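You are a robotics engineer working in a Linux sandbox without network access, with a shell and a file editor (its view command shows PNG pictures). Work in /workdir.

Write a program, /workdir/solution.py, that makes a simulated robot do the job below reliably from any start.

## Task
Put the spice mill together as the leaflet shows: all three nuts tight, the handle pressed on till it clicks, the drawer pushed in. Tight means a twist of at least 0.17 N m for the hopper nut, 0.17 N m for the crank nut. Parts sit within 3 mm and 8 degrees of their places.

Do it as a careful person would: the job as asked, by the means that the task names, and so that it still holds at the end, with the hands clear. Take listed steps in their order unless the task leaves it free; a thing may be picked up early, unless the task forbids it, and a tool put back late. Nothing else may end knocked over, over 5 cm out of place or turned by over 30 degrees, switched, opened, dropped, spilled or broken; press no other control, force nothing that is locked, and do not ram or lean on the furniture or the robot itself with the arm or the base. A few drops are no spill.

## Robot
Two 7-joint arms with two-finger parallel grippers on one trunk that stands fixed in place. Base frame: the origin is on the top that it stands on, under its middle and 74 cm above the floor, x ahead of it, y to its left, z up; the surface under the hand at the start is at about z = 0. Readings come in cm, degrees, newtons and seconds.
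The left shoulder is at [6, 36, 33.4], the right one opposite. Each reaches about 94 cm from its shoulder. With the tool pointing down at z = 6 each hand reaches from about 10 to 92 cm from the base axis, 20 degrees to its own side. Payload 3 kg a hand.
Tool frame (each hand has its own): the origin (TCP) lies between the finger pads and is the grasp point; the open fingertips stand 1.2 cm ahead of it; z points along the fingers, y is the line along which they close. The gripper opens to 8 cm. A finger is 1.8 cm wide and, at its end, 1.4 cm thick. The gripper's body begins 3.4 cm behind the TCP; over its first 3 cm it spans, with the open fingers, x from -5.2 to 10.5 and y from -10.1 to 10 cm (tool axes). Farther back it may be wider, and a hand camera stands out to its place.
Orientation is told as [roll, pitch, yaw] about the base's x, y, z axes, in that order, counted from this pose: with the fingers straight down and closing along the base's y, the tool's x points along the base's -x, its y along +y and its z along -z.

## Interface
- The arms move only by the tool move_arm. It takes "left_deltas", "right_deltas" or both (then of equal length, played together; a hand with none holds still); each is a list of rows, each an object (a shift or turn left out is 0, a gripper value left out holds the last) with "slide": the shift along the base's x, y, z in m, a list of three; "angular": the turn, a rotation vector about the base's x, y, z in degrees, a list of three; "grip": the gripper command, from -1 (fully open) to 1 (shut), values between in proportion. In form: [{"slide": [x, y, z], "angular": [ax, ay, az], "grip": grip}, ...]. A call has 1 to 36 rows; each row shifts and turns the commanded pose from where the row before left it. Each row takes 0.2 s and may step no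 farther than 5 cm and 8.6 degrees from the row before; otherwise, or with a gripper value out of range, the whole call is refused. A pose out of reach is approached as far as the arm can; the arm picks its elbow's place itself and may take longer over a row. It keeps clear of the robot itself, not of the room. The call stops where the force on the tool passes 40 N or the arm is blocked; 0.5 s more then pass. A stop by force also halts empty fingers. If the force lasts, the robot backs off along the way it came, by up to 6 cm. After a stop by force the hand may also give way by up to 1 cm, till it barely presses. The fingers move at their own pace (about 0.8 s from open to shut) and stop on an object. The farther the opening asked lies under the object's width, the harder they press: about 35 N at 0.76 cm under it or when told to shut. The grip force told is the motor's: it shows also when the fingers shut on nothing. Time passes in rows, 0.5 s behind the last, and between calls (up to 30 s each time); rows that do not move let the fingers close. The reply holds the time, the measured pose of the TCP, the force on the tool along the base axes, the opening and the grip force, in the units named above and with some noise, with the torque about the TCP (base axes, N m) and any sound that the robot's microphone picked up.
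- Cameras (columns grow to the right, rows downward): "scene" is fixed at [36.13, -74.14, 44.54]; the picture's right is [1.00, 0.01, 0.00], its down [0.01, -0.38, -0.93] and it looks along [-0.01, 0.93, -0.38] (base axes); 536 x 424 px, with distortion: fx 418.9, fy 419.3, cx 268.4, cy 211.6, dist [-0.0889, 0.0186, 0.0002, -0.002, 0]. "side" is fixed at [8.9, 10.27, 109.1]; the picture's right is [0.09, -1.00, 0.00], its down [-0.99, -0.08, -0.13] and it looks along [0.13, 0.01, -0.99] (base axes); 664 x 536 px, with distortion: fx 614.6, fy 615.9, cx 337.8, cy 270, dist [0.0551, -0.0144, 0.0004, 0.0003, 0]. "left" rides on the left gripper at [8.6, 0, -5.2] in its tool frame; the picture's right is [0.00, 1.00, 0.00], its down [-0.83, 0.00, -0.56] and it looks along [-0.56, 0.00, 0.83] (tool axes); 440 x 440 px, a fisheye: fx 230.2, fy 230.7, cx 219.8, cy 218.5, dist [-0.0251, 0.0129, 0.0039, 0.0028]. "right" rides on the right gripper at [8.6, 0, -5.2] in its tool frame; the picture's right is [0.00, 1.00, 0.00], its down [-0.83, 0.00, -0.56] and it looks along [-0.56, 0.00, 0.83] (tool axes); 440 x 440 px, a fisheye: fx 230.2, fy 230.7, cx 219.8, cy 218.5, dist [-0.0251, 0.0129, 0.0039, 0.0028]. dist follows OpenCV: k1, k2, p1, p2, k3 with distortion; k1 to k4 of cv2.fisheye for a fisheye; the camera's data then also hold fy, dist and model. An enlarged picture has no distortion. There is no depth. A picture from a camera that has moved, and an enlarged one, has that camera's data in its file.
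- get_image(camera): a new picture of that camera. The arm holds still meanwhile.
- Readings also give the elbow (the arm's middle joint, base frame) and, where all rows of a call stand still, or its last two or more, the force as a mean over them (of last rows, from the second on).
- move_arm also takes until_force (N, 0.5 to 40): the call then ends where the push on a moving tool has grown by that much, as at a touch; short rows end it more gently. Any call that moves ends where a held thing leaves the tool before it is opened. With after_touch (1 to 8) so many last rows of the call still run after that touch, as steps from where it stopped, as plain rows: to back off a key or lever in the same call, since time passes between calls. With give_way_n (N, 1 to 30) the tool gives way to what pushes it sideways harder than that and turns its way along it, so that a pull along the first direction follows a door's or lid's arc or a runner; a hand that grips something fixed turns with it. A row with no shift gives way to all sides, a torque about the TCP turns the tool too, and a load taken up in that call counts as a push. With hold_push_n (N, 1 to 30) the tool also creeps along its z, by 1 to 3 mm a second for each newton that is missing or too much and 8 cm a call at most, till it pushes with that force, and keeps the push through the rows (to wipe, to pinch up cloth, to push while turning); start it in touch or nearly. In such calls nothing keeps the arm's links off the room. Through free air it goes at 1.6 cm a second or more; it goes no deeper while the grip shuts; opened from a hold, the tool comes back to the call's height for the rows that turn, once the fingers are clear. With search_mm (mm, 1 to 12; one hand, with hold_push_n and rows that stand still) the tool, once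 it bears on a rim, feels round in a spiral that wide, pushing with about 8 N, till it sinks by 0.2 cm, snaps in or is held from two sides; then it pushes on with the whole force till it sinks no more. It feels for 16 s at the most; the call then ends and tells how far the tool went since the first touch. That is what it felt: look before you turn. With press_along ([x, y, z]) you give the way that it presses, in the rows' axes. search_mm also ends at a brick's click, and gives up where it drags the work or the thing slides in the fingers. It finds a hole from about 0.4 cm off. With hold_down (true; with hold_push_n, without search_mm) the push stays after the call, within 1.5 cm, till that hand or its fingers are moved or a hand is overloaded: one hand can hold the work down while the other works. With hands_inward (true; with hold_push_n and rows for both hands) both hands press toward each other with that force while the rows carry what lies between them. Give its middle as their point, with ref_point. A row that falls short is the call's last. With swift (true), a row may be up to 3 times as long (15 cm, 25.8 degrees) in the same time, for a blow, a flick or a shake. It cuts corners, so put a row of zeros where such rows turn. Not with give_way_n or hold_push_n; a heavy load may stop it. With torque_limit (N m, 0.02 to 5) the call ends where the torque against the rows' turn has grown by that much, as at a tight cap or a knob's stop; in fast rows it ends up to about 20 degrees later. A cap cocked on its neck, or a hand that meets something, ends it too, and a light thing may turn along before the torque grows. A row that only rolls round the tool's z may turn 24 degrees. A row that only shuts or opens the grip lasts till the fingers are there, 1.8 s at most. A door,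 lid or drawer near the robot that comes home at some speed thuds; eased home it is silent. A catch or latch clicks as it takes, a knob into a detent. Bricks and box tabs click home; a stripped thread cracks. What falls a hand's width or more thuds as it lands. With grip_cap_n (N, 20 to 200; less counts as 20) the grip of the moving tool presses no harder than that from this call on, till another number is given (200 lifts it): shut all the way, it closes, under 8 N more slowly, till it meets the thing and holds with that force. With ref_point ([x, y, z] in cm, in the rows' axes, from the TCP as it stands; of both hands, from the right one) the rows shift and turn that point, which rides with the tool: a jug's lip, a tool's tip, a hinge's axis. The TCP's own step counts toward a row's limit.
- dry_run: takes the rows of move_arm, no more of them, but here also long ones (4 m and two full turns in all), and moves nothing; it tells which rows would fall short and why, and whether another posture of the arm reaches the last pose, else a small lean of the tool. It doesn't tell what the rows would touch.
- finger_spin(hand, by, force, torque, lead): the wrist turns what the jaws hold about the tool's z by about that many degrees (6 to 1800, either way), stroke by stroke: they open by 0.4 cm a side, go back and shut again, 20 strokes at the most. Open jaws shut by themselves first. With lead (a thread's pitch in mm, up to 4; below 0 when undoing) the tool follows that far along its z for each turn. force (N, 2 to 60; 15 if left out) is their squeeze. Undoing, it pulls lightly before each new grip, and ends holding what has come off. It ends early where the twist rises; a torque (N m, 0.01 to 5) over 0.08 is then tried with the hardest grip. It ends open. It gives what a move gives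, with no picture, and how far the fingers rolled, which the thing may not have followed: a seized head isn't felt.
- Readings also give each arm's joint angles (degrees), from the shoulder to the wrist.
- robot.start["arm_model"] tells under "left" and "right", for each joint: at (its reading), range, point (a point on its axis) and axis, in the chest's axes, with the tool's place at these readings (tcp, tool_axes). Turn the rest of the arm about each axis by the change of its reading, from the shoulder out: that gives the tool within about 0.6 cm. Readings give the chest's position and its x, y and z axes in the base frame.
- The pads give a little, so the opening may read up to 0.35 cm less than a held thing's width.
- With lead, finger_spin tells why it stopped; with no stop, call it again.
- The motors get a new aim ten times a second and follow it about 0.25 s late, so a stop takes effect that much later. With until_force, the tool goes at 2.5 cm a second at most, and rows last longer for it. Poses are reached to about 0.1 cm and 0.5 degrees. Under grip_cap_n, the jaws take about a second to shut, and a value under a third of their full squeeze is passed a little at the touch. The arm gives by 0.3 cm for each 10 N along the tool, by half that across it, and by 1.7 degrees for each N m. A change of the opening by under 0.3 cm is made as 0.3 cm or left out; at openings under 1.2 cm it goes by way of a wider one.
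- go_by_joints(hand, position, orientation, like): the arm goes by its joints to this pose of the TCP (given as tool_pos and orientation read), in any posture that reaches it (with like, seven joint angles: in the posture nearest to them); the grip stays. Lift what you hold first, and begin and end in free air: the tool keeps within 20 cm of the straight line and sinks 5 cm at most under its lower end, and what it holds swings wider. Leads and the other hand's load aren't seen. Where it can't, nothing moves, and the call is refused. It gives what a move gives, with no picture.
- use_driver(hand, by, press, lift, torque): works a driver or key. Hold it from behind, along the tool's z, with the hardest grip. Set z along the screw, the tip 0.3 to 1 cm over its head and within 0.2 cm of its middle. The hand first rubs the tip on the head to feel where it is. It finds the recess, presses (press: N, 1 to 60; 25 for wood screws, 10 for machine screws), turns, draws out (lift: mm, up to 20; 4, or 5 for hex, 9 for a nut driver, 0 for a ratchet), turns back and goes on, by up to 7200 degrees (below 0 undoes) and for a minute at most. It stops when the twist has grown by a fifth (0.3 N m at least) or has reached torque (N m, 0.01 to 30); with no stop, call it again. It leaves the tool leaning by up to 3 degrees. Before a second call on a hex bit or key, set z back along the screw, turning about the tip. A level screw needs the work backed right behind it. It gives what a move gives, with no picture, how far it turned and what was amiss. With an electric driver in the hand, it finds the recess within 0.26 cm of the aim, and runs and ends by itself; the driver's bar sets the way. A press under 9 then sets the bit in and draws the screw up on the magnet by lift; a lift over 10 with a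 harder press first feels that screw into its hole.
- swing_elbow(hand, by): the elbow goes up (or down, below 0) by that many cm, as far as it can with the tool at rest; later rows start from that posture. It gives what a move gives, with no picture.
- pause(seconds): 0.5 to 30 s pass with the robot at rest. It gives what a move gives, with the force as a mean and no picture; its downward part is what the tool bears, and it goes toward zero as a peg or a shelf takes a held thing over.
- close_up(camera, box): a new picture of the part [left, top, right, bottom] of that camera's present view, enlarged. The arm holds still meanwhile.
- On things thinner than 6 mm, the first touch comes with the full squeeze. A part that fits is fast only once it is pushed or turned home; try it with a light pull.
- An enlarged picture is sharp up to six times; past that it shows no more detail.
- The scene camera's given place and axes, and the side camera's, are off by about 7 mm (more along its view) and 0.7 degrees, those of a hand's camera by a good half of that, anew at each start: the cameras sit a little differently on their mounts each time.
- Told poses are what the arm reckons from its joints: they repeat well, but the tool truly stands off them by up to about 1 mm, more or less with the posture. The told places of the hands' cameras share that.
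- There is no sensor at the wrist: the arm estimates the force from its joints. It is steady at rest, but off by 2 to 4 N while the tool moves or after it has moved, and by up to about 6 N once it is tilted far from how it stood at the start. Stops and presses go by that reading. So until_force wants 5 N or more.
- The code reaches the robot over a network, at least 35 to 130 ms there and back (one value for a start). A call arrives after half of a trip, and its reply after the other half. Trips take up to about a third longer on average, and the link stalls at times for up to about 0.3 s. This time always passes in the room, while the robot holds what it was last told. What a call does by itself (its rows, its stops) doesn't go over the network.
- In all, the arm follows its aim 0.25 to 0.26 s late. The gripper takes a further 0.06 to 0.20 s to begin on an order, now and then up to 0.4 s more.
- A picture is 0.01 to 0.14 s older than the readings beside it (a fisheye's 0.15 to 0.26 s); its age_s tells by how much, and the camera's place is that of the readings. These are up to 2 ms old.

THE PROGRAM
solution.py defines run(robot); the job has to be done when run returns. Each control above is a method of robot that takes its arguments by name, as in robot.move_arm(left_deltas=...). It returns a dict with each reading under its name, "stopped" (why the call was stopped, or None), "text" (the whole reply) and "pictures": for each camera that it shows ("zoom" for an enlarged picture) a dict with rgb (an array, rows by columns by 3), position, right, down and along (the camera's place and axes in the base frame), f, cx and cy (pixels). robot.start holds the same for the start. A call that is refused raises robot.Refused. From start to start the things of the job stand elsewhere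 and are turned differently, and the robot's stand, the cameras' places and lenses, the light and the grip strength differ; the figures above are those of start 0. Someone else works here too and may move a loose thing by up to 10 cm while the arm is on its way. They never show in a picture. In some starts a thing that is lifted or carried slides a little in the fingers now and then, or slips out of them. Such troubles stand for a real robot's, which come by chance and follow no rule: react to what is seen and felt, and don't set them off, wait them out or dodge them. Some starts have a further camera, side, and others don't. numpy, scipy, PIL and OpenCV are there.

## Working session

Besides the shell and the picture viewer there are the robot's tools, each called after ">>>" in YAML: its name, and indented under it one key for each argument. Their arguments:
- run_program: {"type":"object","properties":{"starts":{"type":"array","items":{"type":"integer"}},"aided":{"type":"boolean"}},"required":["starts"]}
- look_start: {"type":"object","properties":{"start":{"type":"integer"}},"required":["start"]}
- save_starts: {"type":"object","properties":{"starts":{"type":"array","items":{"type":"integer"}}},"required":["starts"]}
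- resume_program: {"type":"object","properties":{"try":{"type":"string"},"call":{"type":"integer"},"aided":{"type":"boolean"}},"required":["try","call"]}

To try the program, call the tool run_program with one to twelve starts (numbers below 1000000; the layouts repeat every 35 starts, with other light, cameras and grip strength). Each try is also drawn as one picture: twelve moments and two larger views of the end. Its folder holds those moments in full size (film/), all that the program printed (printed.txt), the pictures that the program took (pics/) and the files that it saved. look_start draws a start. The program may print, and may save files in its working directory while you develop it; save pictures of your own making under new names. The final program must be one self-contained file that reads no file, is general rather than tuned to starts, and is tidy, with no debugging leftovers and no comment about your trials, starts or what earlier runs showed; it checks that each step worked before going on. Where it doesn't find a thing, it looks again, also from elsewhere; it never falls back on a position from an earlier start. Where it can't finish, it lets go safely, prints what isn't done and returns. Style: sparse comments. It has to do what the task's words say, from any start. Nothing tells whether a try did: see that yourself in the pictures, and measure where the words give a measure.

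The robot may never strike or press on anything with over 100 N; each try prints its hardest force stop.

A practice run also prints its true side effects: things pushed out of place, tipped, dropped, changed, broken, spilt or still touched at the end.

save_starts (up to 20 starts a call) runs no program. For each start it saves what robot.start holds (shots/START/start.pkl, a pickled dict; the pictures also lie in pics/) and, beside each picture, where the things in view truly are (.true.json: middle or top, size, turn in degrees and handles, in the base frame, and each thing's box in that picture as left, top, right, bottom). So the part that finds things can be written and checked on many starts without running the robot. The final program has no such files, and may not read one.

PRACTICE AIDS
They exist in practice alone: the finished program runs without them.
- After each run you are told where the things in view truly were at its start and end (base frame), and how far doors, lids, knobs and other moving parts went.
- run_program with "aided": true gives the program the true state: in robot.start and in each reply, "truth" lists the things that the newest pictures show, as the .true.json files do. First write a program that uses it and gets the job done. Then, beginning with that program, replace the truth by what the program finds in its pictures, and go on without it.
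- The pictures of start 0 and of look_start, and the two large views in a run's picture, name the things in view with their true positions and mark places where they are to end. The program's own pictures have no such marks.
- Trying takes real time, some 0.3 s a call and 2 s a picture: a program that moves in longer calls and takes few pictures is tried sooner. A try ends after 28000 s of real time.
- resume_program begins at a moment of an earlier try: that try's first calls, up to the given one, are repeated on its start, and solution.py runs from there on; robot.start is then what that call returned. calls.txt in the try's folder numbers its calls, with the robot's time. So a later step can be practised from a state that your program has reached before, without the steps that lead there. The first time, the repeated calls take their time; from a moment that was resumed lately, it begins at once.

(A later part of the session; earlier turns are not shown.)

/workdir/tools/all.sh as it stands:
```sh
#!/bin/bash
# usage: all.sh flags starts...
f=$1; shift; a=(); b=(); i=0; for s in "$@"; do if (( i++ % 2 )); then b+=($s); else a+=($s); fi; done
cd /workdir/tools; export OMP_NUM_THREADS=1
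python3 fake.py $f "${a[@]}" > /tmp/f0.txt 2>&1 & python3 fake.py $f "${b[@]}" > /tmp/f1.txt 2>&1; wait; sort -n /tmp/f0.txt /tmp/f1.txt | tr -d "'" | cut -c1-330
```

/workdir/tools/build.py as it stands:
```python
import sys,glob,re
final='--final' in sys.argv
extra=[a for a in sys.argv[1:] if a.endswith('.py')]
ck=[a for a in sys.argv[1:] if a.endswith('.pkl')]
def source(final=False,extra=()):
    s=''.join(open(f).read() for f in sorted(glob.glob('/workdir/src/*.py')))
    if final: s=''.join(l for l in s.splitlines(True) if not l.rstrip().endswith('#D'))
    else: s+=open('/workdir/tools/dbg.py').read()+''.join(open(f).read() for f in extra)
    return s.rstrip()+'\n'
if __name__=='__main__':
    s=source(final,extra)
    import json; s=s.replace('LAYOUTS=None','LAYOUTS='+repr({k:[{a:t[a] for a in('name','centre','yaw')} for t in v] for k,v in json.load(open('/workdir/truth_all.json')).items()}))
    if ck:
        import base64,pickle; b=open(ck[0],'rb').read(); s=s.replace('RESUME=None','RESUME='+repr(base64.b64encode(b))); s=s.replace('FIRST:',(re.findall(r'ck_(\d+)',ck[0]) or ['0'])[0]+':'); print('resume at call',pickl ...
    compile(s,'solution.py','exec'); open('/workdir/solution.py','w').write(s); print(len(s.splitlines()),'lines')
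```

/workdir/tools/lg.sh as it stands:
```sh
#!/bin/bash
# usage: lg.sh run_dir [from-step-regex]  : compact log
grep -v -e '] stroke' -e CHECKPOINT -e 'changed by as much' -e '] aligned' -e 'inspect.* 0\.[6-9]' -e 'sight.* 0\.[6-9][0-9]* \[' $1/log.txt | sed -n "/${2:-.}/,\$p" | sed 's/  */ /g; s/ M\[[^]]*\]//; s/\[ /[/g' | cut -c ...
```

```bash
cd /workdir && cat src/j_find.py src/k_run.py; cat tools/dbg.py
```

```text
# ---------------------------------------------------------------- finding things

WORKTOP, SURE = slab(39, 76, -1, 1, x=33), 0.5
LOOKOUTS = [(42, 18), (42, 46), (30, 2), (52, 34), (26, 56)]


def blurred(image, sigma):
    return cv2.GaussianBlur(image.astype(np.float32), (0, 0), sigma)


def grown(mask, by):
    return cv2.dilate(mask.astype(np.uint8), np.ones((2 * by + 1,) * 2, np.uint8)) > 0


def likeness(colour, tint):
    """Which of these colours suit the tint; glare may pale it."""
    cast, hue, full = colour[..., :2], unit(np.array(tint[:2])), norm(np.array(tint[:2]))
    depth = np.clip(cast @ hue, min(0.5 * full, 0.2), 1.6 * full)
    off = norm(cast - depth[..., None] * hue)
    return (off < (0.06 + 0.15 * depth if full else 0.13)) & (colour[..., 2] < tint.bright)


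class Outlook:
    """A hand's wide picture of the table, with the pixels that no known thing covers and their colours."""

    def __init__(self, hand, view, known):
        self.hand, self.view, self.eye = hand, view, view.pose[:3, 3]
        self.free = self.uncovered(known)
        light = np.log(blurred(view.rgb, 0.7) + 8)
        shade, cast = light.mean(2), -np.diff(light, axis=2)
        self.detail = np.abs(shade - blurred(shade, 2))
        grey = self.free & (norm(cast) < 0.3) & (blurred(self.detail, 2) < 0.025)
        values = np.dstack([cast, shade])
        usual = np.median(values[grey], 0) if grey.any() else np.zeros(3)
        bare = (grey & (norm(cast - usual[:2]) < 0.17))[..., None]
        self.colour = values - (blurred(values * bare, 12) + 0.02 * usual) / (blurred(bare, 12)[..., None] + 0.02)

    def ground(self, uv, z=0.0):
        rays = self.view.rays(uv)
        return self.eye + rays * (z - self.eye[2]) / np.minimum(rays[..., 2:], -0.1)

    def uncovered(self, known):
        hand, cell = self.hand, self.hand.cell
        uv = np.stack(np.meshgrid(*(np.arange(2, n, 5.0) for n in self.view.size)), -1)
        ground = self.ground(uv)
        free = self.view.inside(uv) & (norm(ground - self.eye) < 1.9 * self.eye[2]) & (block_distance(WORKTOP, ground) < 0)
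        points = ground[free]
        rays = np.linspace(points, self.eye, 40)
        hidden = np.min([block_distance(blk, rays) for blk in cell.stand], (0, 1)) < 0.3
        for blk in (blk for part in known for blk in part.blocks):
            hidden |= block_distance(blk, rays[:int((blk[0][2, 3] + blk[1][2]) * 40 / self.eye[2]) + 9]).min(0) < 0.1
        centres, radii = hand.other.arm.spheres(hand.other.q, hand.other.riders())
        hidden |= (norm(np.cross(unit(points - self.eye)[:, None], centres[0] - self.eye)) < radii).any(1)
        for mesh, T in hand.screens:
            hidden |= mesh.hides(apply(inv(T), self.eye), apply(inv(T), points))
        free[free] = ~hidden
        return ~grown(~free.repeat(5, 0).repeat(5, 1), 2)

    def shape(self, mesh, pose):
        mask = np.zeros(self.free.shape, np.uint8)
        for corners in self.view.project(apply(pose, mesh.triangles)).round().astype(np.int32):
            cv2.fillConvexPoly(mask, corners, 1)
        return mask > 0

    def spots(self, kind):
        """Places on the table with a blob of this kind's colour and about its size."""
        like = likeness(self.colour, kind.tint) & self.free
        like = like * np.minimum(self.detail / 0.04, 1) ** 2 if kind.tint is STEEL else like
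        sigma = 0.4 * kind.radius * self.view.focal[0] / self.eye[2]
        xx, xy, yy = (cv2.Sobel(blurred(like, sigma), cv2.CV_32F, 2 - k, k) * sigma ** 2 / 4 for k in range(3))
        strength = -(xx + yy) / 2 - 0.8 * np.hypot((xx - yy) / 2, xy)
        peak = (strength > 0.012) & (strength == cv2.dilate(strength, np.ones((int(3 * sigma) | 1,) * 2, np.uint8)))
        uv = np.argwhere(peak & self.free)[np.argsort(-strength[peak & self.free])[:10], ::-1]
        return self.ground(uv, min(kind.middle[2], 0.55 * kind.radius))

    def suits(self, kind, pose):
        """Whether a part at this pose is mostly in view, has its kind's colour and stands on the grey table."""
        shape = self.shape(kind.mesh, pose)
        around = grown(shape, 10) & ~grown(shape, 3) & self.free
        if not around.any() or self.view.inside(self.view.project(apply(pose, kind.mesh.points))).mean() < 0.85:
            DBG['shares'] = 0, 0, 0  #D
            return False
        like, grey = likeness(self.colour[shape], kind.tint), likeness(self.colour[around], STEEL)
        DBG['shares'] = self.free[shape].mean(), like.mean(), grey.mean()  #D
        return self.free[shape].mean() > 0.8 and like.mean() > kind.tint.share and grey.mean() > 0.75


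def match(view, part, spot, reach, screens):
    """The pose near this spot in which the part best suits the picture, as (score, pose)."""
    kind, rests = part.kind, part.rests
    step, found, results = max(reach / 9, 0.15), [], [(0.0, None)]
    for rest in rests:
        period = 360 if abs(rest[2, 2]) < 0.9 else kind.period or 1
        yaws = np.linspace(0, period, int(np.radians(period) * kind.radius / step / 2.5) + 1, endpoint=False)
        for sector in np.array_split(yaws, max(period // 90, 1)):
            poses = [at(*spot[:2], 0, yaw) @ rest for yaw in sector]
            found += [(score, T, rest) for score, T in search(view, part.mesh, poses, grid(reach, step), step, screens)]
    for _, T, rest in sorted(found, key=best)[-4:]:
        score, T = refine([view], part.mesh, T, (0.4, 0.4, 0, 0, 0, 8), 1.5 * step, screens, pivot=kind.middle)
        results.append((score - 0.06 * (rest is not rests[0]), T))
    return max(results, key=best)


def locate(outlook, part):
    """Tries the likeliest places for the part in enlarged pictures; returns its pose, or None."""
    hand, kind = outlook.hand, part.kind
    spots = [*outlook.spots(kind), *([] if part.pose is None else [part.middle])]
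    guesses = [match(outlook.view, part, spot, 0.5 * kind.radius + 0.6, hand.screens) for spot in spots]
    guesses = [guess for guess in guesses if guess[0] > 0.35 and outlook.suits(kind, guess[1])]
    for first, pose in sorted(guesses, key=best, reverse=True)[:3]:
        view = hand.zoom(apply(pose, part.mesh.points), 1.5)
        score, pose = match(view, part, apply(pose, kind.middle), 1.3, hand.screens)
        dbg_found(outlook, part, view, first, score, pose)  #D
        if score > SURE - 0.1 * (kind is CASE) and outlook.suits(kind, pose):
            return pose


def locate_leaflet(outlook, part):
    view, screens = outlook.view, outlook.hand.screens
    poses = [at(x, y, 0, yaw) for x in (44, 52, 60) for y in range(-48, 49, 8) for yaw in range(-105, -74, 3)]
    poses = [T for T in poses if view.inside(view.project(apply(T, part.kind.mesh.points))).mean() > 0.7]
    found = search(view, part.kind.mesh, poses, grid(5.8, 0.5), 0.5, screens, 4) if poses else []
    fits = [refine([view], part.kind.mesh, T, (1, 1, 0.3, 0.5, 0.5, 3), 1.0, screens) for _, T in found]
    score, pose = max(fits, key=best, default=(0, None))
    dbg_found(outlook, part, view, score, score, pose)  #D
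    return at(*pose[:2, 3], 0, yaw_of(pose)) if score > SURE + 0.08 else None


def locate_spindle(outlook, part):
    """The spindle stands in its holder, or else it lies on the table."""
    hand, holder = outlook.hand, outlook.hand.cell.parts['holder']
    if holder.pose is not None and norm((holder.middle - outlook.eye)[:2]) < 0.8 * outlook.eye[2]:
        standing = Part(SPINDLE, holder.pose @ IN_HOLDER)
        if outlook.view.inside(outlook.view.project(standing.points)).all():
            view, screens = hand.zoom(standing.points), hand.screens + [(HOLDER.mesh, holder.pose)]
            score, pose = refine([view], SPINDLE.mesh, standing.pose, (0.2, 0.2, 0, 0, 0, 10), 0.3, screens)
            dbg_found(outlook, part, view, score, score, pose)  #D
            if score > 0.4:
                return pose
    return locate(outlook, part) if part.tumbled else None


def scan(hand, wanted):
    """Looks for the wanted parts from where the hand stands, and takes those it finds off the list.

    A part that was taken for a piece of a bigger one goes back on the list.
    """
    cell, view = hand.cell, hand.picture()
    dbg('wide', view, tool=hand.pose, w=hand.width, hand=hand.name, qs=[g.q for g in cell.hands])  #D
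    for part in [part for part in cell.parts.values() if part in wanted]:
        known = [other for other in cell.known if (other if other.seat is None else cell.case) not in wanted]
        lesser = [other for other in known if cell.unseen and other.kind.radius < part.kind.radius and other.kind is not HOLDER]
        outlook = Outlook(hand, view, [other for other in known if other not in lesser])
        pose = {LEAFLET: locate_leaflet, SPINDLE: locate_spindle}.get(part.kind, locate)(outlook, part)
        if pose is not None:
            if part.kind is CASE and part.pose is not None and pose[:3, 0] @ part.pose[:3, 0] < 0:
                pose = pose @ at(yaw=180)
            cell.place(part, pose)
            wanted.remove(part)
            wanted += [other for other in lesser if gap(part.blocks, other.middle[None]) < 0.8]


def find(cell, wanted, lookouts):
    """Goes from one lookout (point, distance, slant) to the next till the wanted parts are found."""
    wanted = list(wanted)
    for point, distance, slant in lookouts:
        if wanted:
            with contextlib.suppress(Failed):
                scan(look_at(cell, point, distance, slant, (0, 30, -30, 60, -60)), wanted)
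    if wanted:
        raise Failed('not found: ' + ', '.join(part.kind.name for part in wanted))


def all_lookouts(near):
    points = [np.array((x, side * y, 0)) for side in ((1, -1) if near[1] > 0 else (-1, 1)) for x, y in LOOKOUTS]
    return [(point, 44, 20) for point in points] + [(point + (-5, 7, 0), 36, 28) for point in points[::-1]]


def face_front(cell):
    """Tells the case's front from its back by the dark opening for the drawer."""
    case = cell.case
    x, z = np.meshgrid(np.arange(-8, 8.1, 0.25), np.arange(1.8, 4, 0.25))
    face = np.stack([x, 0 * x + FRONT, z], -1)
    for pose in sorted((case.pose, case.pose @ at(yaw=180)), key=lambda T: -T[0, 1]):
        with contextlib.suppress(Failed):
            hand = look_at(cell, apply(pose, (0, FRONT, 3)), 36, 32, yaw_of(pose) + np.array([90, 70, 110, 50, 130]))
            sight(hand, case)
            view = hand.zoom(apply(pose, face).reshape(-1, 3))
            red = np.log(sample(view.rgb[..., 0].astype(np.float32), view.project(apply(pose, face))) + 8)
            contrast = np.median(red[np.abs(x) < 3.5]) - np.median(red[np.abs(x) > 5])
            log('front', round(contrast, 2))  #D
            dbg('front', view)  #D
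            return cell.place(case, case.pose @ at(yaw=180 * ((contrast < -0.4) != (pose[:3, 0] @ case.pose[:3, 0] > 0))))
    raise Failed("the case's front is not seen")


def survey(cell):
    """Finds all things, keeping above what is not yet seen."""
    kinds = (LEAFLET, CASE, HOPPER, DRAWER, HOLDER, SPINDLE, NUT, NUT, COLLAR, CAP, RING, HANDLE, CRANK)
    for kind in kinds:
        cell.parts[kind.name + ' 2' * (kind.name in cell.parts)] = Part(kind)
    leaflet, case, *others = cell.parts.values()
    cell.unseen = [slab(100, 100, 0, 12), slab(30, 100, 0, 27, x=76)]
    for hand in cell.hands:
        hand.grip(8)
    find(cell, [leaflet], [((62, y, 8), distance, 52) for distance in (50, 42) for y in (10, -14, 30, -32)])
    cell.unseen.pop()
    find(cell, [case], all_lookouts(Y))
    for hand in cell.hands:
        calibrate(hand)
    face_front(cell)
    find(cell, others, all_lookouts(-Y))
    cell.unseen.pop()
    dbg_survey(cell)  #D


def find_again(cell):
    """Looks anew for the case and for the part that was last handled, unless a hand or the mill has it."""
    part = cell.suspect or cell.case
    part.tumbled = part.kind is not CASE
    for thing in dict.fromkeys([cell.case, cell.parts['holder'] if part.kind is SPINDLE else part, part]):
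        if thing.seat is not None or thing not in cell.known:
            continue
        if thing.pose[2, 3] > 5 and gap(cell.case.blocks, thing.points) < 9:
            with contextlib.suppress(Failed):
                sight(look_at(cell, thing.middle, 22, 30, range(0, 360, 30)), thing)
                continue
        point = thing.middle * (1, 1, 0)
        nearby = [(point + offset, 36, 20) for offset in (6 * X, 12 * Y, -12 * Y, -6 * X)]
        with contextlib.suppress(Failed):
            find(cell, [thing], nearby + all_lookouts(point))


# ---------------------------------------------------------------- the job

STEPS = [
    ('room round the case', 'case', make_room),
    ('spindle in its bearing', 'spindle', fit_spindle),
    ('burr ring in its pocket', 'burr ring', fit_ring),
    ('hopper on the case', 'hopper', fit_hopper),
    ('first hopper nut tight', 'hopper nut', fit_hopper_nut),
    ('second hopper nut tight', 'hopper nut 2', fit_hopper_nut),
    ('collar on the spindle', 'collar', fit_collar),
    ('crank on the square', 'crank', fit_crank),
    ('crank nut tight', 'crank nut', fit_crank_nut),
    ('crank along the case', 'crank', point_crank),
    ('handle pressed on', 'handle', fit_handle),
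    ('crank still along the case', 'crank', point_crank),
    ('drawer pushed in', 'drawer', fit_drawer),
]


def withdraw(cell):
    """Takes both hands out of the work, opening the fingers if they hold no loose part."""
    for hand in cell.hands:
        with contextlib.suppress(Failed):
            if hand.way_out and not hand.held and hand.width > 0.5:
                hand.grip(min(hand.width + 1, 8))
            hand.back_out()


def recover(cell, tries):
    withdraw(cell)
    holder = next((hand for hand in cell.hands if hand.held), None)
    if holder and tries % 2 == 0:
        set_down(holder)
    find_again(cell)


def carry_out(cell, part, step):
    for tries in range(7):
        try:
            if tries:
                recover(cell, tries)
            return step(cell, part)
        except Failed as why:
            print(f'trying again: {why}')
            log('FAILED', why)  #D
    raise Failed('too many tries')


def clear_away(cell):
    withdraw(cell)
    for hand in cell.hands:
        with contextlib.suppress(Failed):
            if hand.held:
                set_down(hand)
            park(hand)


def assemble(cell, steps):
    while steps:
        _, name, step = steps[0]
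        log('STEP', steps[0][0])  #D
        carry_out(cell, cell.parts[name], step)
        steps.pop(0)
        checkpoint(cell, str(len(STEPS) - len(steps)))  #D


def run(robot):
    cell, steps = Cell(robot), list(STEPS)
    try:
        survey(cell)
        assemble(cell, steps)
    except Failed as why:
        print(f'stopping: {why}')
    clear_away(cell)
    print('not done: ' + ', '.join(title for title, _, _ in steps) if steps else 'the spice mill is together')

# ---- debugging (not in the final build)
import pickle, time, warnings
warnings.filterwarnings('ignore',message='Gimbal')
np.set_printoptions(suppress=True,linewidth=200)
DBG=dict(n=0,cell=None,save=True)
def fmt(T): return f"{T[:3,3].round(2)} ypr{(Rotation.from_matrix(T[:3,:3]).as_euler('ZYX',degrees=True).round(1)+0)}"
def log(*a):
    c=DBG['cell']; print(f"[{c.state['time_s'] if c else 0:.0f}s #{getattr(c,'ncalls',0)}]",*a,file=open('log.txt','a'))
def overlay(v,items,screens=(),scale=1.0):
    g=np.clip(np.log(.5)/np.log(np.clip(np.median(v.rgb)/255,.05,.9)),.55,1.2)
    im=cv2.resize((255*(v.rgb[:,:,::-1]/255.)**g).astype(np.uint8),None,fx=scale,fy=scale,interpolation=cv2.INTER_CUBIC)
    for (mesh,T),col in zip(items,itertools.cycle([(255,255,0),(255,0,255),(0,255,0)])):
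        p,_=traced(v,mesh,T,screens,130)
        for u in (v.project(apply(T,p))+.5)*scale-.5: cv2.circle(im,tuple((u*16).round().astype(int)),12,col,-1,cv2.LINE_AA,4)
    return im
def dbg(name,v,items=(),screens=(),**more):
    if not DBG['save']: return
    DBG['n']+=1; name=f"d{DBG['n']:03d}_{name.replace(' ','_')}"
    cv2.imwrite(name+'.png',overlay(v,items,screens))
    d=dict(rgb=v.rgb,told=v.told,mount=v.mount,focal=v.focal,centre=v.centre,lens=v.lens,dist=v.dist,poses=[T for _,T in items],**more)
    pickle.dump(d,open(name+'.pkl','wb'))
def mkview(d,mount=None):
    T=d['told']; return View(dict(rgb=d['rgb'],position=T[:3,3],right=T[:3,0],down=T[:3,1],along=T[:3,2],f=d['focal'][0],fy=d['focal'][1],cx=d['centre'][0],cy=d['centre'][1],model=d.get('lens'),dist=d.get('dist')),d.get('mount',np.eye(4)) if mount is None else mount)
def brief(r,h):
    t=[l for l in r['text'].splitlines() if not l.startswith(('left_','right_','chest','time_s','stops so far')) and 'joints allow' not in l]
    return f"pos{r[h+'_tool_pos']} o{r[h+'_orientation']} F{r[h+'_force']} M{r[h+'_moment']} w{r[h+'_width']} g{r[h+'_grip_force']}"
TRUE={'spice mill case':(CASE,at()),'mill hopper':(HOPPER,at()),'burr spindle':(SPINDLE,at(z=.8)),'spindle holder':(HOLDER,at()),'burr ring':(RING,at()),'spindle collar':(COLLAR,at()),'hopper nut':(NUT,at()),'crank nut':(CAP,at()),'crank handle':(HANDLE,at(-1.75,0,1.4,pitch=94)),'mill crank':(CRANK,at(-3.58)),'mill drawer':(DRAWER,at(0,-3.25)),'mill leaflet':(LEAFLET,at(0,-9.6))}
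def true_parts(things):
    P={}
    for t in things:
        k,o=TRUE[t['name']]; n=k.name if k.name not in P else k.name+' 2'
        P[n]=Part(k,at(*t['centre'][:2],0,t['yaw'])@o)
    if 'holder' not in P and 'spindle' in P: P['holder']=Part(HOLDER,P['spindle'].pose@at(z=-.8))
    return P
def dbg_call(cell,control,arguments,reply):
    DBG['cell']=cell; cell.ncalls=getattr(cell,'ncalls',0)+1
    if 'left_tool_pos' in reply:
        t=[l for l in reply['text'].splitlines() if not l.startswith(('left_','right_','chest','time_s','stops so far')) and 'joints allow' not in l]
        if t: log(control,'says',t)
    true_things(cell)
    if 'truth' in reply: DBG['truth']=reply['truth']['things'] if isinstance(reply['truth'],dict) else reply['truth']; moved(cell,DBG['truth'])
def watch(c):
    if 'truth' in DBG and DBG.get('watch',True): c.call('get_image',camera='scene')
def moved(c,things):
    for t in things:
        k=TRUE.get(t['name'],(0,))[0]; ps=[p for p in c.parts.values() if p.kind is k and p.pose is not None]
        if not ps or any(h.held in ps for h in c.hands) or (t['centre'][2]>5.5 and k not in(SPINDLE,LEAFLET)) or any(p.seat is not None for p in ps if k is not NUT): continue
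        d=min(norm((p.middle if k is not LEAFLET else apply(p.pose,(0,9.6,13.3)))[:2]-t['centre'][:2]) for p in ps); key=(t['name'],round(d/3))
        if d>1.6 and key not in DBG.setdefault('seen',set()):
            DBG['seen'].add(key); log('MOVED',t['name'],round(d,1),t['centre'],t['yaw'],t['tilt'],[h.pose[:3,3].round().tolist() for h in c.hands])
def tlog(c,*parts):
    """true places in the case frame (aided runs)"""
    if 'truth' not in DBG: return
    c.call('get_image',camera='scene'); th=DBG['truth']
    cs=[t for t in th if t['name']=='spice mill case']
    for t in th:
        if any(TRUE.get(t['name'],(0,))[0] is p.kind and norm(p.middle-t['centre'])<6 for p in parts):
            C=at(*cs[0]['centre'][:2],0,cs[0]['yaw']) if cs else c.case.pose
            log('  TRUE',t['name'],'rel',apply(inv(C),t['centre']).round(2),'yaw',round(wrap(t['yaw']-yaw_of(C))),'tilt',t['tilt'],t['foot_top_z'])
KINDS={k.name:k for k in (CASE,HOLDER,SPINDLE,RING,HOPPER,NUT,COLLAR,CRANK,CAP,HANDLE,DRAWER,LEAFLET)}
def checkpoint(c,name):
    if not DBG['save']: return
    c.call('pause',seconds=.5); c.model=getattr(c,'model',None) or {k:c.robot.start[k] for k in('arm_model','chest position')}
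    d=dict(model=c.model,lenses={n:dict(rgb=np.zeros((2,2,3),np.uint8),size=v.size,told=v.told,focal=v.focal,centre=v.centre,lens=v.lens,dist=v.dist) for n,v in c.lenses.items()},
           parts={n:(p.kind.name,p.pose,p.seat) for n,p in c.parts.items()},ncalls=c.ncalls,
           hands=[(h.mount,h.home,next((n for n,p in c.parts.items() if p is h.held),None),h.grasp,h.span) for h in c.hands])
    pickle.dump(d,open(f'ck_{name}.pkl','wb')); log('CHECKPOINT',name)
def make_cell(robot):
    if RESUME is None:
        c=Cell(robot); c.model={k:robot.start[k] for k in('arm_model','chest position')}; return c
    import base64; d=pickle.loads(base64.b64decode(RESUME))
    robot.start.update(d['model']); robot.start['pictures']={}
    c=Cell(robot); c.model=d['model']; c.ncalls=d['ncalls']
    for n,l in d['lenses'].items(): c.lenses[n]=mkview(l); c.lenses[n].size=l['size']
    for n,(k,pose,seat) in d['parts'].items(): c.parts[n]=Part(KINDS[k],pose); c.parts[n].seat=seat
    if c.parts['hopper'].seat is not None: c.case.mesh=MILL.mesh
    for p in c.parts.values():
        if p.kind in(NUT,CAP) and p.seat is not None: p.to_turn=0
    for h,(h.mount,h.home,held,h.grasp,h.span) in zip(c.hands,d['hands']): h.held=c.parts.get(held)
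    return c
def layout_truth(robot):
    th=robot.start['truth']; th=th['things'] if isinstance(th,dict) else th
    def d(L): return sum(min(norm(np.array(t['centre'])-u['centre']) for u in L if u['name']==t['name']) for t in th if t['name'] in TRUE and 'holder' not in t['name'])
    k=min(LAYOUTS,key=lambda k:d(LAYOUTS[k])); log('layout',k,round(d(LAYOUTS[k]),1)); return LAYOUTS[k]
LAYOUTS=None
RESUME=None
def true_things(c):
    if not hasattr(c,'things'):
        c.things=layout_truth(c.robot) if 'truth' in c.robot.start and LAYOUTS else []
    return c.things
def dbg_found(o,part,view,first,score,pose):
    if pose is None: return
    c=o.hand.cell; k=part.kind; ok=o.suits(k,pose) if k not in(LEAFLET,) else None
    ps=[p for p in true_parts(true_things(c)).values() if p.kind is k]; err=''
    if ps:
        p=min(ps,key=lambda p:norm(p.middle-apply(pose,k.middle))); d=norm(p.middle-apply(pose,k.middle))
        a=abs(wrap(yaw_of(pose)-yaw_of(p.pose),k.period)) if k.period else angle_between(pose[:3,2],p.pose[:3,2])
        err=f"{'RIGHT' if d<1.5 else 'FALSE'} off {d:.1f} turned {a:.0f}"
    log('found',k.name,round(first,2),round(score,2),ok,np.round(DBG.get('shares',0),2),err,pose[:2,3].round())
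    dbg('far '+k.name,view,[(k.mesh,pose)],o.hand.screens,kind=k.name,tool=o.hand.pose,w=o.hand.width,err=err,score=score)
def dbg_survey(c):
    c.model={k:c.robot.start[k] for k in('arm_model','chest position')}
    T=true_parts(true_things(c)); out=[]
    for n,p in c.parts.items():
        ts=[t for t in T.values() if t.kind is p.kind]
        if not ts: continue
        t=min(ts,key=lambda t:norm(t.middle-p.middle)); k=p.kind; d=norm(t.middle-p.middle)
        a=abs(wrap(yaw_of(t.pose)-yaw_of(p.pose),k.period)) if k.period else angle_between(t.pose[:3,2],p.pose[:3,2])
        if d>.4 or a>5: out.append(f'{n} {d:.1f} {a:.0f}')
    log('SURVEY',out); checkpoint(c,'cal')
def dbg_held(part):
    ts=[t for t in DBG.get('truth',()) if TRUE.get(t['name'],(0,))[0] is part.kind]
    if not ts: return ''
    t=min(ts,key=lambda t:norm(part.middle-t['centre']))
    return f"err {norm(part.middle-t['centre']):.1f} tilt {t['tilt']}/{angle_between(part.pose[:3,2],Z):.0f}"
```

```bash
cd /workdir && time tools/all.sh -x 0 22 13 4 && python3 tools/build.py
```

```text
0 ok [shift:burr ring, squeeze, shift:collar, slow:collar:28]  50s 3348deg
4 ok [shift:crank, squeeze, shift:hopper nut, slow:hopper nut:42, shift:handle]  66s 3462deg
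13 ok [shift:hopper nut]  28s 3415deg
22 ok [shift:handle]  27s 2881deg
2386 lines
real	1m33.235s
user	2m48.419s
sys	0m2.032s
```

>>> run_program:
  starts: [2,4,16,20,29,13,0]
  aided: true

```text
start 2: the program ran to its end; ended at 1217 s after 881 calls; force stops 1, the hardest at 40 N; side effects: none; picture: runs/041_start2/film.png
truly, at the start (base frame, cm): spice mill case middle [39.3, 19.1, 5.3], turned 117.0 degrees; burr spindle middle [42.1, 38.2, 6.2], turned -129.0 degrees; burr ring middle [44.4, 56.5, 1.2], turned 96.0 degrees; mill hopper middle [18.3, 45.0, 2.3], turned 179.0 degrees; spindle collar middle [24.2, 55.7, 0.6], turned -68.0 degrees; mill crank middle [20.7, -32.0, 1.2], turned -78.0 degrees; mill drawer middle [23.3, -3.7, 1.9], turned -96.0 degrees; hopper nut middle [7.5, -12.2, 0.7], turned 105.0 degrees; hopper nut middle [25.6, 12.1, 0.7], turned 161.0 degrees; crank nut middle [34.5, 4.6, 1.0], turned 166.0 degrees; crank handle middle [32.8, -15.2, 1.3], turned -138.0 degrees; mill leaflet middle [62.4, 5.0, 13.3], turned -87.0 degrees; spindle holder middle [42.1, 38.2, 0.9], turned -129.0 degrees
truly, at the end (base frame, cm): spice mill case middle [27.8, 15.8, 5.3], turned 121.0 degrees; burr spindle middle [27.9, 15.8, 10.8], turned -59.0 degrees; burr ring middle [27.8, 15.8, 8.2], turned 121.0 degrees; mill hopper middle [27.9, 15.8, 10.9], turned 121.0 degrees; spindle collar middle [27.8, 15.8, 13.7], turned -129.0 degrees; mill crank middle [19.3, -35.3, 0.9], turned -57.0 degrees; mill drawer middle [23.3, -3.7, 1.9], turned -96.0 degrees; hopper nut middle [24.1, 22.0, 9.8], turned -149.0 degrees; hopper nut middle [31.5, 9.6, 9.8], turned 121.0 degrees; crank nut middle [34.5, 4.6, 1.0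], turned 166.0 degrees; crank handle middle [32.8, -15.2, 1.3], turned -138.0 degrees; spindle holder middle [42.1, 38.2, 0.9], turned -129.0 degrees; shiso seedling middle [36.0, -70.1, 4.4], turned -55.0 degrees
trying again: the burr ring is not where it was
trying again: the hopper has shifted in the fingers
trying again: the case is not where it was
trying again: the crank slipped out of the fingers
trying again: no way to take the crank
trying again: no way to take the crank
trying again: no way to take the crank
trying again: no way to take the crank
trying again: no way to take the crank
trying again: no way to take the crank
stopping: too many tries
not done: crank on the square, crank nut tight, crank along the case, handle pressed on, crank still along the case, drawer pushed in

start 4: the program ran to its end; ended at 1073 s after 912 calls; force stops 0; side effects: none; picture: runs/041_start4/film.png
truly, at the start (base frame, cm): spice mill case middle [36.2, 0.4, 5.3], turned -88.0 degrees; burr spindle middle [47.8, 12.7, 6.2], turned -89.0 degrees; burr ring middle [34.9, 26.4, 1.2], turned 90.0 degrees; mill hopper middle [23.3, 22.1, 2.3], turned 88.0 degrees; spindle collar middle [47.1, 30.4, 0.6], turned 138.0 degrees; mill crank middle [43.6, -21.3, 1.2], turned -109.0 degrees; mill drawer middle [15.8, -0.7, 1.9], turned -110.0 degrees; hopper nut middle [47.7, -5.4, 0.7], turned -115.0 degrees; hopper nut middle [17.9, -13.7, 0.7], turned -33.0 degrees; crank nut middle [34.5, -30.5, 1.0], turned 136.0 degrees; crank handle middle [33.3, -13.0, 1.3], turned 85.0 degrees; mill leaflet middle [61.6, -13.5, 13.3], turned -93.0 degrees; spindle holder middle [47.8, 12.7, 0.9], turned -89.0 degrees
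truly, at the end (base frame, cm): spice mill case middle [36.1, 0.3, 5.3], turned -89.0 degrees; burr spindle middle [36.1, 0.3, 10.8], turned -90.0 degrees; burr ring middle [36.1, 0.3, 8.2], turned 31.0 degrees; mill hopper middle [36.1, 0.3, 10.9], turned 91.0 degrees; spindle collar middle [47.1, 30.4, 0.6], turned 138.0 degrees; mill crank middle [43.6, -21.3, 1.2], turned -109.0 degrees; mill drawer middle [15.8, -0.7, 1.9], turned -110.0 degrees; hopper nut middle [50.8, -5.6, 0.7], turned -98.0 degrees; hopper nut middle [36.3, -6.9, 9.7], turned -3.0 degrees; crank nut middle [34.5, -30.5, 1.0], turned 136.0 degrees; crank handle middle [33.3, -13.0, 1.3], turned 85.0 degrees
trying again: the hopper nut slipped out of the fingers
trying again: the hopper nut is not where it was
trying again: the hopper nut is not where it was
trying again: the hopper nut is not where it was
trying again: the hopper nut is not where it was
trying again: the hopper nut is not where it was
trying again: the hopper nut is not where it was
stopping: too many tries
not done: second hopper nut tight, collar on the spindle, crank on the square, crank nut tight, crank along the case, handle pressed on, crank still along the case, drawer pushed in

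start 16: the program ran to its end; ended at 1071 s after 801 calls; force stops 0; side effects: none; picture: runs/041_start16/film.png
truly, at the start (base frame, cm): spice mill case middle [21.3, -10.1, 5.3], turned 91.0 degrees; burr spindle middle [43.3, -4.8, 6.2], turned -66.0 degrees; burr ring middle [37.6, 15.7, 1.2], turned 46.0 degrees; mill hopper middle [11.6, 15.6, 2.3], turned 179.0 degrees; spindle collar middle [30.5, 21.7, 0.6], turned -172.0 degrees; mill crank middle [25.9, -42.7, 1.2], turned -98.0 degrees; mill drawer middle [39.4, -41.8, 1.9], turned 51.0 degrees; hopper nut middle [22.9, -33.3, 0.7], turned -45.0 degrees; hopper nut middle [37.3, -16.3, 0.7], turned 98.0 degrees; crank nut middle [16.8, -36.1, 1.0], turned -15.0 degrees; crank handle middle [28.7, -54.0, 1.3], turned -119.0 degrees; mill leaflet middle [63.6, -8.1, 13.3], turned -92.0 degrees; spindle holder middle [43.3, -4.8, 0.9], turned -66.0 degrees
truly, at the end (base frame, cm): spice mill case middle [26.8, -18.0, 5.3], turned 92.0 degrees; burr spindle middle [26.8, -18.0, 10.8], turned -88.0 degrees; burr ring middle [26.7, -18.0, 8.2], turned 32.0 degrees; mill hopper middle [26.7, -17.9, 10.9], turned -88.0 degrees; spindle collar middle [26.7, -18.0, 13.7], turned -137.0 degrees; mill crank middle [26.9, -21.7, 14.9], turned -88.0 degrees; mill drawer middle [39.4, -41.8, 1.9], turned 51.0 degrees; hopper nut middle [27.0, -25.1, 9.8], turned -57.0 degrees; hopper nut middle [26.5, -10.8, 9.8], turned 47.0 degrees; crank nut middle [16.8, -36.1, 1.0], turned -15.0 degrees; crank handle middle [28.7, -54.0, 1.3], turned -119.0 degrees
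trying again: the crank is not where it was
trying again: the fingers met something at the crank nut
trying again: the fingers met something at the crank nut
trying again: the fingers met something at the crank nut
trying again: the fingers met something at the crank nut
trying again: the fingers met something at the crank nut
trying again: the fingers met something at the crank nut
trying again: the fingers met something at the crank nut
stopping: too many tries
not done: crank nut tight, crank along the case, handle pressed on, crank still along the case, drawer pushed in

start 20: the program ran to its end; ended at 1282 s after 1000 calls; force stops 1, the hardest at 40 N; side effects: none; picture: runs/041_start20/film.png
truly, at the start (base frame, cm): spice mill case middle [38.9, -9.4, 5.3], turned -143.0 degrees; burr spindle middle [31.8, 13.2, 6.2], turned -71.0 degrees; burr ring middle [51.5, 30.3, 1.2], turned 28.0 degrees; mill hopper middle [27.5, 31.2, 2.3], turned 82.0 degrees; spindle collar middle [21.2, 7.3, 0.6], turned -127.0 degrees; mill crank middle [21.4, -35.5, 1.2], turned -13.0 degrees; mill drawer middle [31.5, -49.3, 1.9], turned 68.0 degrees; hopper nut middle [19.4, -19.4, 0.7], turned -162.0 degrees; hopper nut middle [18.0, -3.6, 0.7], turned -36.0 degrees; crank nut middle [31.3, -33.1, 1.0], turned -154.0 degrees; crank handle middle [22.3, -28.3, 1.3], turned -5.0 degrees; mill leaflet middle [63.3, -5.3, 13.3], turned -92.0 degrees
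truly, at the end (base frame, cm): spice mill case middle [38.6, -9.2, 5.3], turned -141.0 degrees; burr spindle middle [38.6, -9.2, 10.8], turned -173.0 degrees; burr ring middle [38.7, -9.2, 8.2], turned -22.0 degrees; mill hopper middle [38.6, -9.2, 10.9], turned 39.0 degrees; spindle collar middle [38.6, -9.2, 13.7], turned -111.0 degrees; mill crank middle [35.1, -10.1, 15.5], turned -166.0 degrees; mill drawer middle [31.5, -49.3, 1.9], turned 68.0 degrees; hopper nut middle [44.3, -4.7, 9.8], turned -146.0 degrees; hopper nut middle [33.0, -13.7, 9.7], turned -145.0 degrees; crank nut middle [38.5, -9.2, 16.1], turned -88.0 degrees; crank handle middle [22.0, 2.0, 1.8], turned -4.0 degrees
trying again: the hopper is not where it was
trying again: the handle has shifted in the fingers
trying again: the handle does not click
trying again: the crank is not where it was
trying again: the crank is not where it was
trying again: the crank is not where it was
trying again: the crank is not where it was
trying again: the crank is not where it was
stopping: too many tries
not done: handle pressed on, crank still along the case, drawer pushed in

start 29: the program ran to its end; ended at 1296 s after 981 calls; force stops 0; side effects: none; picture: runs/041_start29/film.png
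truly, at the start (base frame, cm): spice mill case middle [17.3, 18.0, 5.3], turned -120.0 degrees; burr spindle middle [30.7, 36.7, 6.2], turned -84.0 degrees; burr ring middle [38.1, 28.4, 1.2], turned -89.0 degrees; mill hopper middle [25.8, 51.9, 2.3], turned 54.0 degrees; spindle collar middle [35.1, 23.0, 0.6], turned -78.0 degrees; mill crank middle [26.8, -19.3, 1.2], turned -62.0 degrees; mill drawer middle [40.4, -0.3, 1.9], turned -100.0 degrees; hopper nut middle [21.4, -6.2, 0.7], turned -102.0 degrees; hopper nut middle [32.9, 10.1, 0.7], turned 152.0 degrees; crank nut middle [15.2, -23.8, 1.0], turned -84.0 degrees; crank handle middle [51.0, -9.9, 1.3], turned -111.0 degrees; mill leaflet middle [64.0, 16.3, 13.3], turned -89.0 degrees; spindle holder middle [30.7, 36.7, 0.9], turned -84.0 degrees
truly, at the end (base frame, cm): spice mill case middle [33.0, 6.3, 5.3], turned -121.0 degrees; burr spindle middle [33.0, 6.2, 10.8], turned -129.0 degrees; burr ring middle [33.0, 6.3, 8.2], turned -121.0 degrees; mill hopper middle [33.1, 6.2, 10.9], turned -121.0 degrees; spindle collar middle [33.1, 6.1, 13.7], turned -106.0 degrees; mill crank middle [31.2, 3.0, 15.5], turned -121.0 degrees; mill drawer middle [31.2, 7.4, 2.9], turned -121.0 degrees; hopper nut middle [29.3, 0.1, 9.7], turned -132.0 degrees; hopper nut middle [36.8, 12.4, 9.7], turned 116.0 degrees; crank nut middle [33.0, 6.1, 16.1], turned -21.0 degrees; crank handle middle [29.3, -0.1, 16.8], turned -48.0 degrees; spindle holder middle [30.7, 36.7, 0.9], turned -84.0 degrees; shiso seedling middle [36.0, -70.1, 4.4], turned -55.0 degrees
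trying again: the hopper does not go in
trying again: the fingers missed the hopper nut
the spice mill is together

start 13: the program ran to its end; ended at 1180 s after 864 calls; force stops 0; side effects: none; picture: runs/041_start13/film.png
truly, at the start (base frame, cm): spice mill case middle [28.2, 7.7, 5.3], turned 93.0 degrees; burr spindle middle [38.5, 30.0, 6.2], turned -110.0 degrees; burr ring middle [24.5, 24.8, 1.2], turned 80.0 degrees; mill hopper middle [28.3, 45.4, 2.3], turned -13.0 degrees; spindle collar middle [14.8, 19.8, 0.6], turned 57.0 degrees; mill crank middle [46.6, 1.1, 1.2], turned 16.0 degrees; mill drawer middle [35.7, -12.5, 1.9], turned 53.0 degrees; hopper nut middle [11.0, 7.0, 0.7], turned 90.0 degrees; hopper nut middle [39.7, 6.9, 0.7], turned -76.0 degrees; crank nut middle [17.6, -4.8, 1.0], turned 39.0 degrees; crank handle middle [19.3, -11.9, 1.3], turned 19.0 degrees; mill leaflet middle [63.1, 6.2, 13.3], turned -90.0 degrees; spindle holder middle [38.5, 30.0, 0.9], turned -110.0 degrees
truly, at the end (base frame, cm): spice mill case middle [28.1, 7.6, 5.3], turned 92.0 degrees; burr spindle middle [28.0, 7.6, 10.8], turned -96.0 degrees; burr ring middle [28.1, 7.6, 8.2], turned -28.0 degrees; mill hopper middle [28.0, 7.6, 10.9], turned -88.0 degrees; spindle collar middle [28.0, 7.6, 13.7], turned 105.0 degrees; mill crank middle [28.0, 11.3, 15.5], turned 91.0 degrees; mill drawer middle [30.2, 7.6, 2.9], turned 92.0 degrees; hopper nut middle [27.8, 14.8, 9.8], turned 44.0 degrees; hopper nut middle [28.3, 0.4, 9.8], turned 171.0 degrees; crank nut middle [28.0, 7.7, 16.1], turned -44.0 degrees; crank handle middle [27.9, 14.9, 16.8], turned 29.0 degrees; spindle holder middle [38.5, 30.0, 0.9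], turned -110.0 degrees
trying again: the crank slipped out of the fingers
the spice mill is together

start 0: the program ran to its end; ended at 1497 s after 1191 calls; force stops 0; side effects: none; picture: runs/041_start0/film.png
truly, at the start (base frame, cm): spice mill case middle [34.4, 10.7, 5.3], turned -88.0 degrees; burr spindle middle [41.6, 27.1, 6.2], turned -83.0 degrees; burr ring middle [16.7, 17.1, 1.2], turned -110.0 degrees; mill hopper middle [22.7, 42.0, 2.3], turned 69.0 degrees; spindle collar middle [47.8, 11.7, 0.6], turned -104.0 degrees; mill crank middle [46.0, -20.5, 1.2], turned -106.0 degrees; mill drawer middle [40.5, -8.6, 1.9], turned -89.0 degrees; hopper nut middle [20.6, -10.0, 0.7], turned -23.0 degrees; hopper nut middle [46.5, 0.2, 0.7], turned -53.0 degrees; crank nut middle [8.8, -17.2, 1.0], turned -4.0 degrees; crank handle middle [24.1, -18.5, 1.3], turned 155.0 degrees; mill leaflet middle [62.6, -0.7, 13.3], turned -86.0 degrees; spindle holder middle [41.6, 27.1, 0.9], turned -83.0 degrees
truly, at the end (base frame, cm): spice mill case middle [34.2, 10.6, 5.3], turned -88.0 degrees; burr spindle middle [34.2, 10.5, 10.8], turned -95.0 degrees; burr ring middle [34.2, 10.6, 8.2], turned -148.0 degrees; mill hopper middle [34.2, 10.5, 10.9], turned 92.0 degrees; spindle collar middle [34.3, 10.5, 13.7], turned 178.0 degrees; mill crank middle [34.4, 6.8, 15.4], turned -88.0 degrees; mill drawer middle [25.8, -16.0, 1.9], turned -120.0 degrees; hopper nut middle [34.4, 3.4, 9.7], turned -80.0 degrees; hopper nut middle [34.0, 17.8, 9.7], turned -167.0 degrees; crank nut middle [34.2, 10.4, 16.1], turned -173.0 degrees; crank handle middle [34.5, 3.2, 16.8], turned -100.0 degrees
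trying again: the hopper does not go in
trying again: the handle is not where it was
trying again: the drawer does not go in
trying again: the drawer does not go in
trying again: the right hand did not get there: out of reach
trying again: the drawer does not go in
trying again: the drawer does not go in
trying again: the drawer does not go in
trying again: the drawer does not go in
stopping: too many tries
not done: drawer pushed in
```

```bash
cd /workdir && tools/lg.sh runs/041_start2 'STEP crank on' | grep -v -e showing -e twists -e 'found case' | head -50; echo ======; tools/lg.sh runs/041_start4 'STEP second' | grep -v -e showing -e twists -e 'found case' | head -40
```

```text
[975s #715] STEP crank on the square
[982s #721] square 0.58 0.2
[982s #721] shift crank left 1.3 [21.58 -35.43 2.23] ypr[-168.1 -20. 0. ] [40.89 -28.2 0. ] ypr[-30. 0. 0.]
[994s #729] sight crank 0.56 [20.09 -28.57 0. ] ypr[-78.2 0. 0. ] moved [0.18 0.07 -0. ] ypr[-0.1 0. 0. ]
[1000s #734] gripped pos[21.72, -35.61, 2.23] o[0.0, -19.9, -168.1] F[0.9, 0.5, -0.8] w0.74 g25.2
[1001s #735] WIDTH 0.74 1.04
[1001s #737] inspect crank 0.34 change [-0.62 -0.1 -0.8 ] ypr[1. 12.1 -0.8] err 7.5 tilt 91/12
[1002s #738] go_by_joints says ['stopped (left hand): the held thing left the tool; the commanded pose is now the measured one']
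[1002s #738] WIDTH 0.74 0.0
[1002s #738] FAILED the crank slipped out of the fingers
[1004s #739] MOVED mill crank 4.5 [19.3, -35.3, 0.9] -57.0 90 [[23.0, -35.0, 7.0], [36.0, -48.0, 42.0]]
[1036s #755] REFUSED left it found no way there; nothing moved [53.4 16.4 -21.6 112.3 9.9 33.8 25.3] [65.4 9.5 10.4 116.3 13.9 58.6 68. ] [-16.1 -43.5 -4.3 144.4 -3. 79.1 -18.6]
[1042s #759] move_arm says ['left hand out of reach, approached as far as the arm can: row 5 (row 5: the arm would meet the other arm; short by 0.9 cm and 1.0 degrees)']
[1042s #762] found crank 0.48 0.62 True [1. 1. 1.] FALSE off 2.3 turned 21 [18. -32.]
[1058s #769] square 0.55 0.0
[1058s #769] squeeze 0.4
[1058s #769] squeeze 0.8
[1058s #769] squeeze 1.2000000000000002
[1058s #769] FAILED no way to take the crank
[1089s #792] found crank 0.5 0.65 True [1. 1. 1.] FALSE off 3.5 turned 21 [18. -32.]
[1097s #795] square 0.53 -0.6
[1097s #795] FAILED no way to take the crank
[1114s #810] found crank 0.62 0.63 True [1. 1. 1.] FALSE off 3.4 turned 21 [18. -32.]
[1131s #817] square 0.57 0.5
[1131s #817] FAILED no way to take the crank
[1146s #832] found crank 0.58 0.61 True [1. 1. 1.] FALSE off 3.3 turned 21 [18. -31.]
[1162s #839] square 0.56 90.0
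[1162s #839] FAILED no way to take the crank
[1171s #850] found crank 0.49 0.65 True [1. 1. 1.] FALSE off 3.5 turned 21 [18. -32.]
[1179s #853] square 0.57 -0.4
[1179s #853] FAILED no way to take the crank
[1194s #867] found crank 0.55 0.63 True [1. 1. 1.] FALSE off 3.4 turned 21 [18. -32.]
[1209s #874] square 0.57 90.3
[1209s #874] FAILED no way to take the crank
======
[394s #312] STEP second hopper nut tight
[394s #312] shift hopper nut left 2.35 [47.71 -5.51 1.64] ypr[18.4 20. 0. ] [38. 22. 0.] ypr[-30. 0. 0.]
[419s #327] gripped pos[47.86, -5.26, 1.6] o[0.0, 20.0, 18.1] F[-0.1, -2.7, -0.4] w2.38 g25.7
[421s #328] move_arm says ['stopped in row 4 (left hand): the held thing left the tool; the commanded pose is now the measured one']
[421s #328] WIDTH 2.38 0.0
[421s #328] FAILED the hopper nut slipped out of the fingers
[422s #329] MOVED hopper nut 1.9 [50.8, -5.6, 0.7] -98.0 180 [[49.0, -5.0, 6.0], [36.0, -48.0, 42.0]]
[445s #353] found hopper nut 0.55 0.73 False [0.72 0.96 1. ] FALSE off 3.0 turned 0 [51. -6.]
[456s #364] found hopper nut 0.41 0.81 False [0.73 0.95 1. ] FALSE off 3.1 turned 0 [51. -6.]
[523s #419] fit plan hopper nut right 1.33 2.4 [0. -0. 1.35] ypr[20. 0. 0.]
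[528s #423] sight hopper nut 0.16 [48.73 -5.73 4.79] ypr[-1.6 0. 0. ] moved [-0.27 -0.84 0. ] ypr[0. 0. 0.]
[528s #423] FAILED the hopper nut is not where it was
[537s #434] found hopper nut 0.39 0.63 False [0.7 0.98 1. ] FALSE off 3.1 turned 0 [51. -6.]
[548s #447] found hopper nut 0.49 0.72 False [0.75 0.95 1. ] FALSE off 3.0 turned 0 [51. -6.]
[560s #458] found hopper nut 0.39 0.81 False [0.7 0.87 1. ] FALSE off 3.2 turned 0 [51. -6.]
[628s #513] fit plan hopper nut right 1.73 2.4 [0. -0. 1.35] ypr[20. 0. 0.]
[633s #517] sight hopper nut 0.15 [48.78 -5.73 4.79] ypr[-1.6 0. 0. ] moved [-0.23 -0.83 0. ] ypr[0. 0. 0.]
[633s #517] FAILED the hopper nut is not where it was
[641s #528] found hopper nut 0.41 0.65 False [0.64 0.98 1. ] FALSE off 3.2 turned 0 [51. -6.]
[667s #551] found hopper nut 0.35 0.81 False [0.71 0.95 1. ] FALSE off 3.2 turned 0 [51. -6.]
[730s #606] fit plan hopper nut right 2.03 2.4 [0. -0. 1.35] ypr[-40. 0. 0.]
[735s #610] sight hopper nut 0.18 [48.83 -4.35 4.79] ypr[-1.6 0. 0. ] moved [-0.21 0.55 0. ] ypr[0. 0. 0.]
[735s #610] FAILED the hopper nut is not where it was
[764s #639] found hopper nut 0.63 0.72 False [0.76 0.97 1. ] FALSE off 3.1 turned 0 [51. -6.]
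[764s #640] found hopper nut 0.51 0.71 False [0.75 0.98 1. ] FALSE off 3.0 turned 0 [51. -6.]
[777s #651] found hopper nut 0.36 0.81 False [0.69 0.96 1. ] FALSE off 3.1 turned 0 [51. -6.]
[842s #706] fit plan hopper nut right 2.13 2.4 [0. -0. 1.35] ypr[20. 0. 0.]
[847s #710] sight hopper nut 0.16 [48.78 -5.69 4.79] ypr[-1.6 0. 0. ] moved [-0.22 -0.8 0. ] ypr[0. 0. 0.]
[847s #710] FAILED the hopper nut is not where it was
[855s #721] found hopper nut 0.41 0.66 False [0.68 0.97 1. ] FALSE off 3.1 turned 0 [51. -6.]
[862s #728] found hopper nut 0.42 0.68 False [0.57 0.96 1. ] FALSE off 3.1 turned 0 [51. -6.]
[867s #735] found hopper nut 0.57 0.71 False [0.7 0.9 1. ] FALSE off 3.1 turned 0 [51. -6.]
[867s #736] found hopper nut 0.57 0.73 False [0.7 0.91 1. ] FALSE off 3.1 turned 0 [51. -6.]
[880s #747] found hopper nut 0.39 0.81 False [0.72 0.92 1. ] FALSE off 3.1 turned 0 [51. -6.]
[946s #802] fit plan hopper nut right 2.44 2.4 [0. -0. 1.35] ypr[-40. 0. 0.]
[951s #806] sight hopper nut 0.13 [49.02 -4.35 4.79] ypr[-1.6 0. 0. ] moved [-0.01 0.55 -0. ] ypr[0. 0. 0.]
[951s #806] FAILED the hopper nut is not where it was
[981s #835] found hopper nut 0.57 0.73 False [0.76 0.95 1. ] FALSE off 3.0 turned 0 [51. -6.]
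[981s #836] found hopper nut 0.51 0.74 False [0.77 0.97 1. ] FALSE off 3.0 turned 0 [51. -6.]
[994s #847] found hopper nut 0.38 0.81 False [0.65 0.94 1. ] FALSE off 3.2 turned 0 [51. -6.]
```

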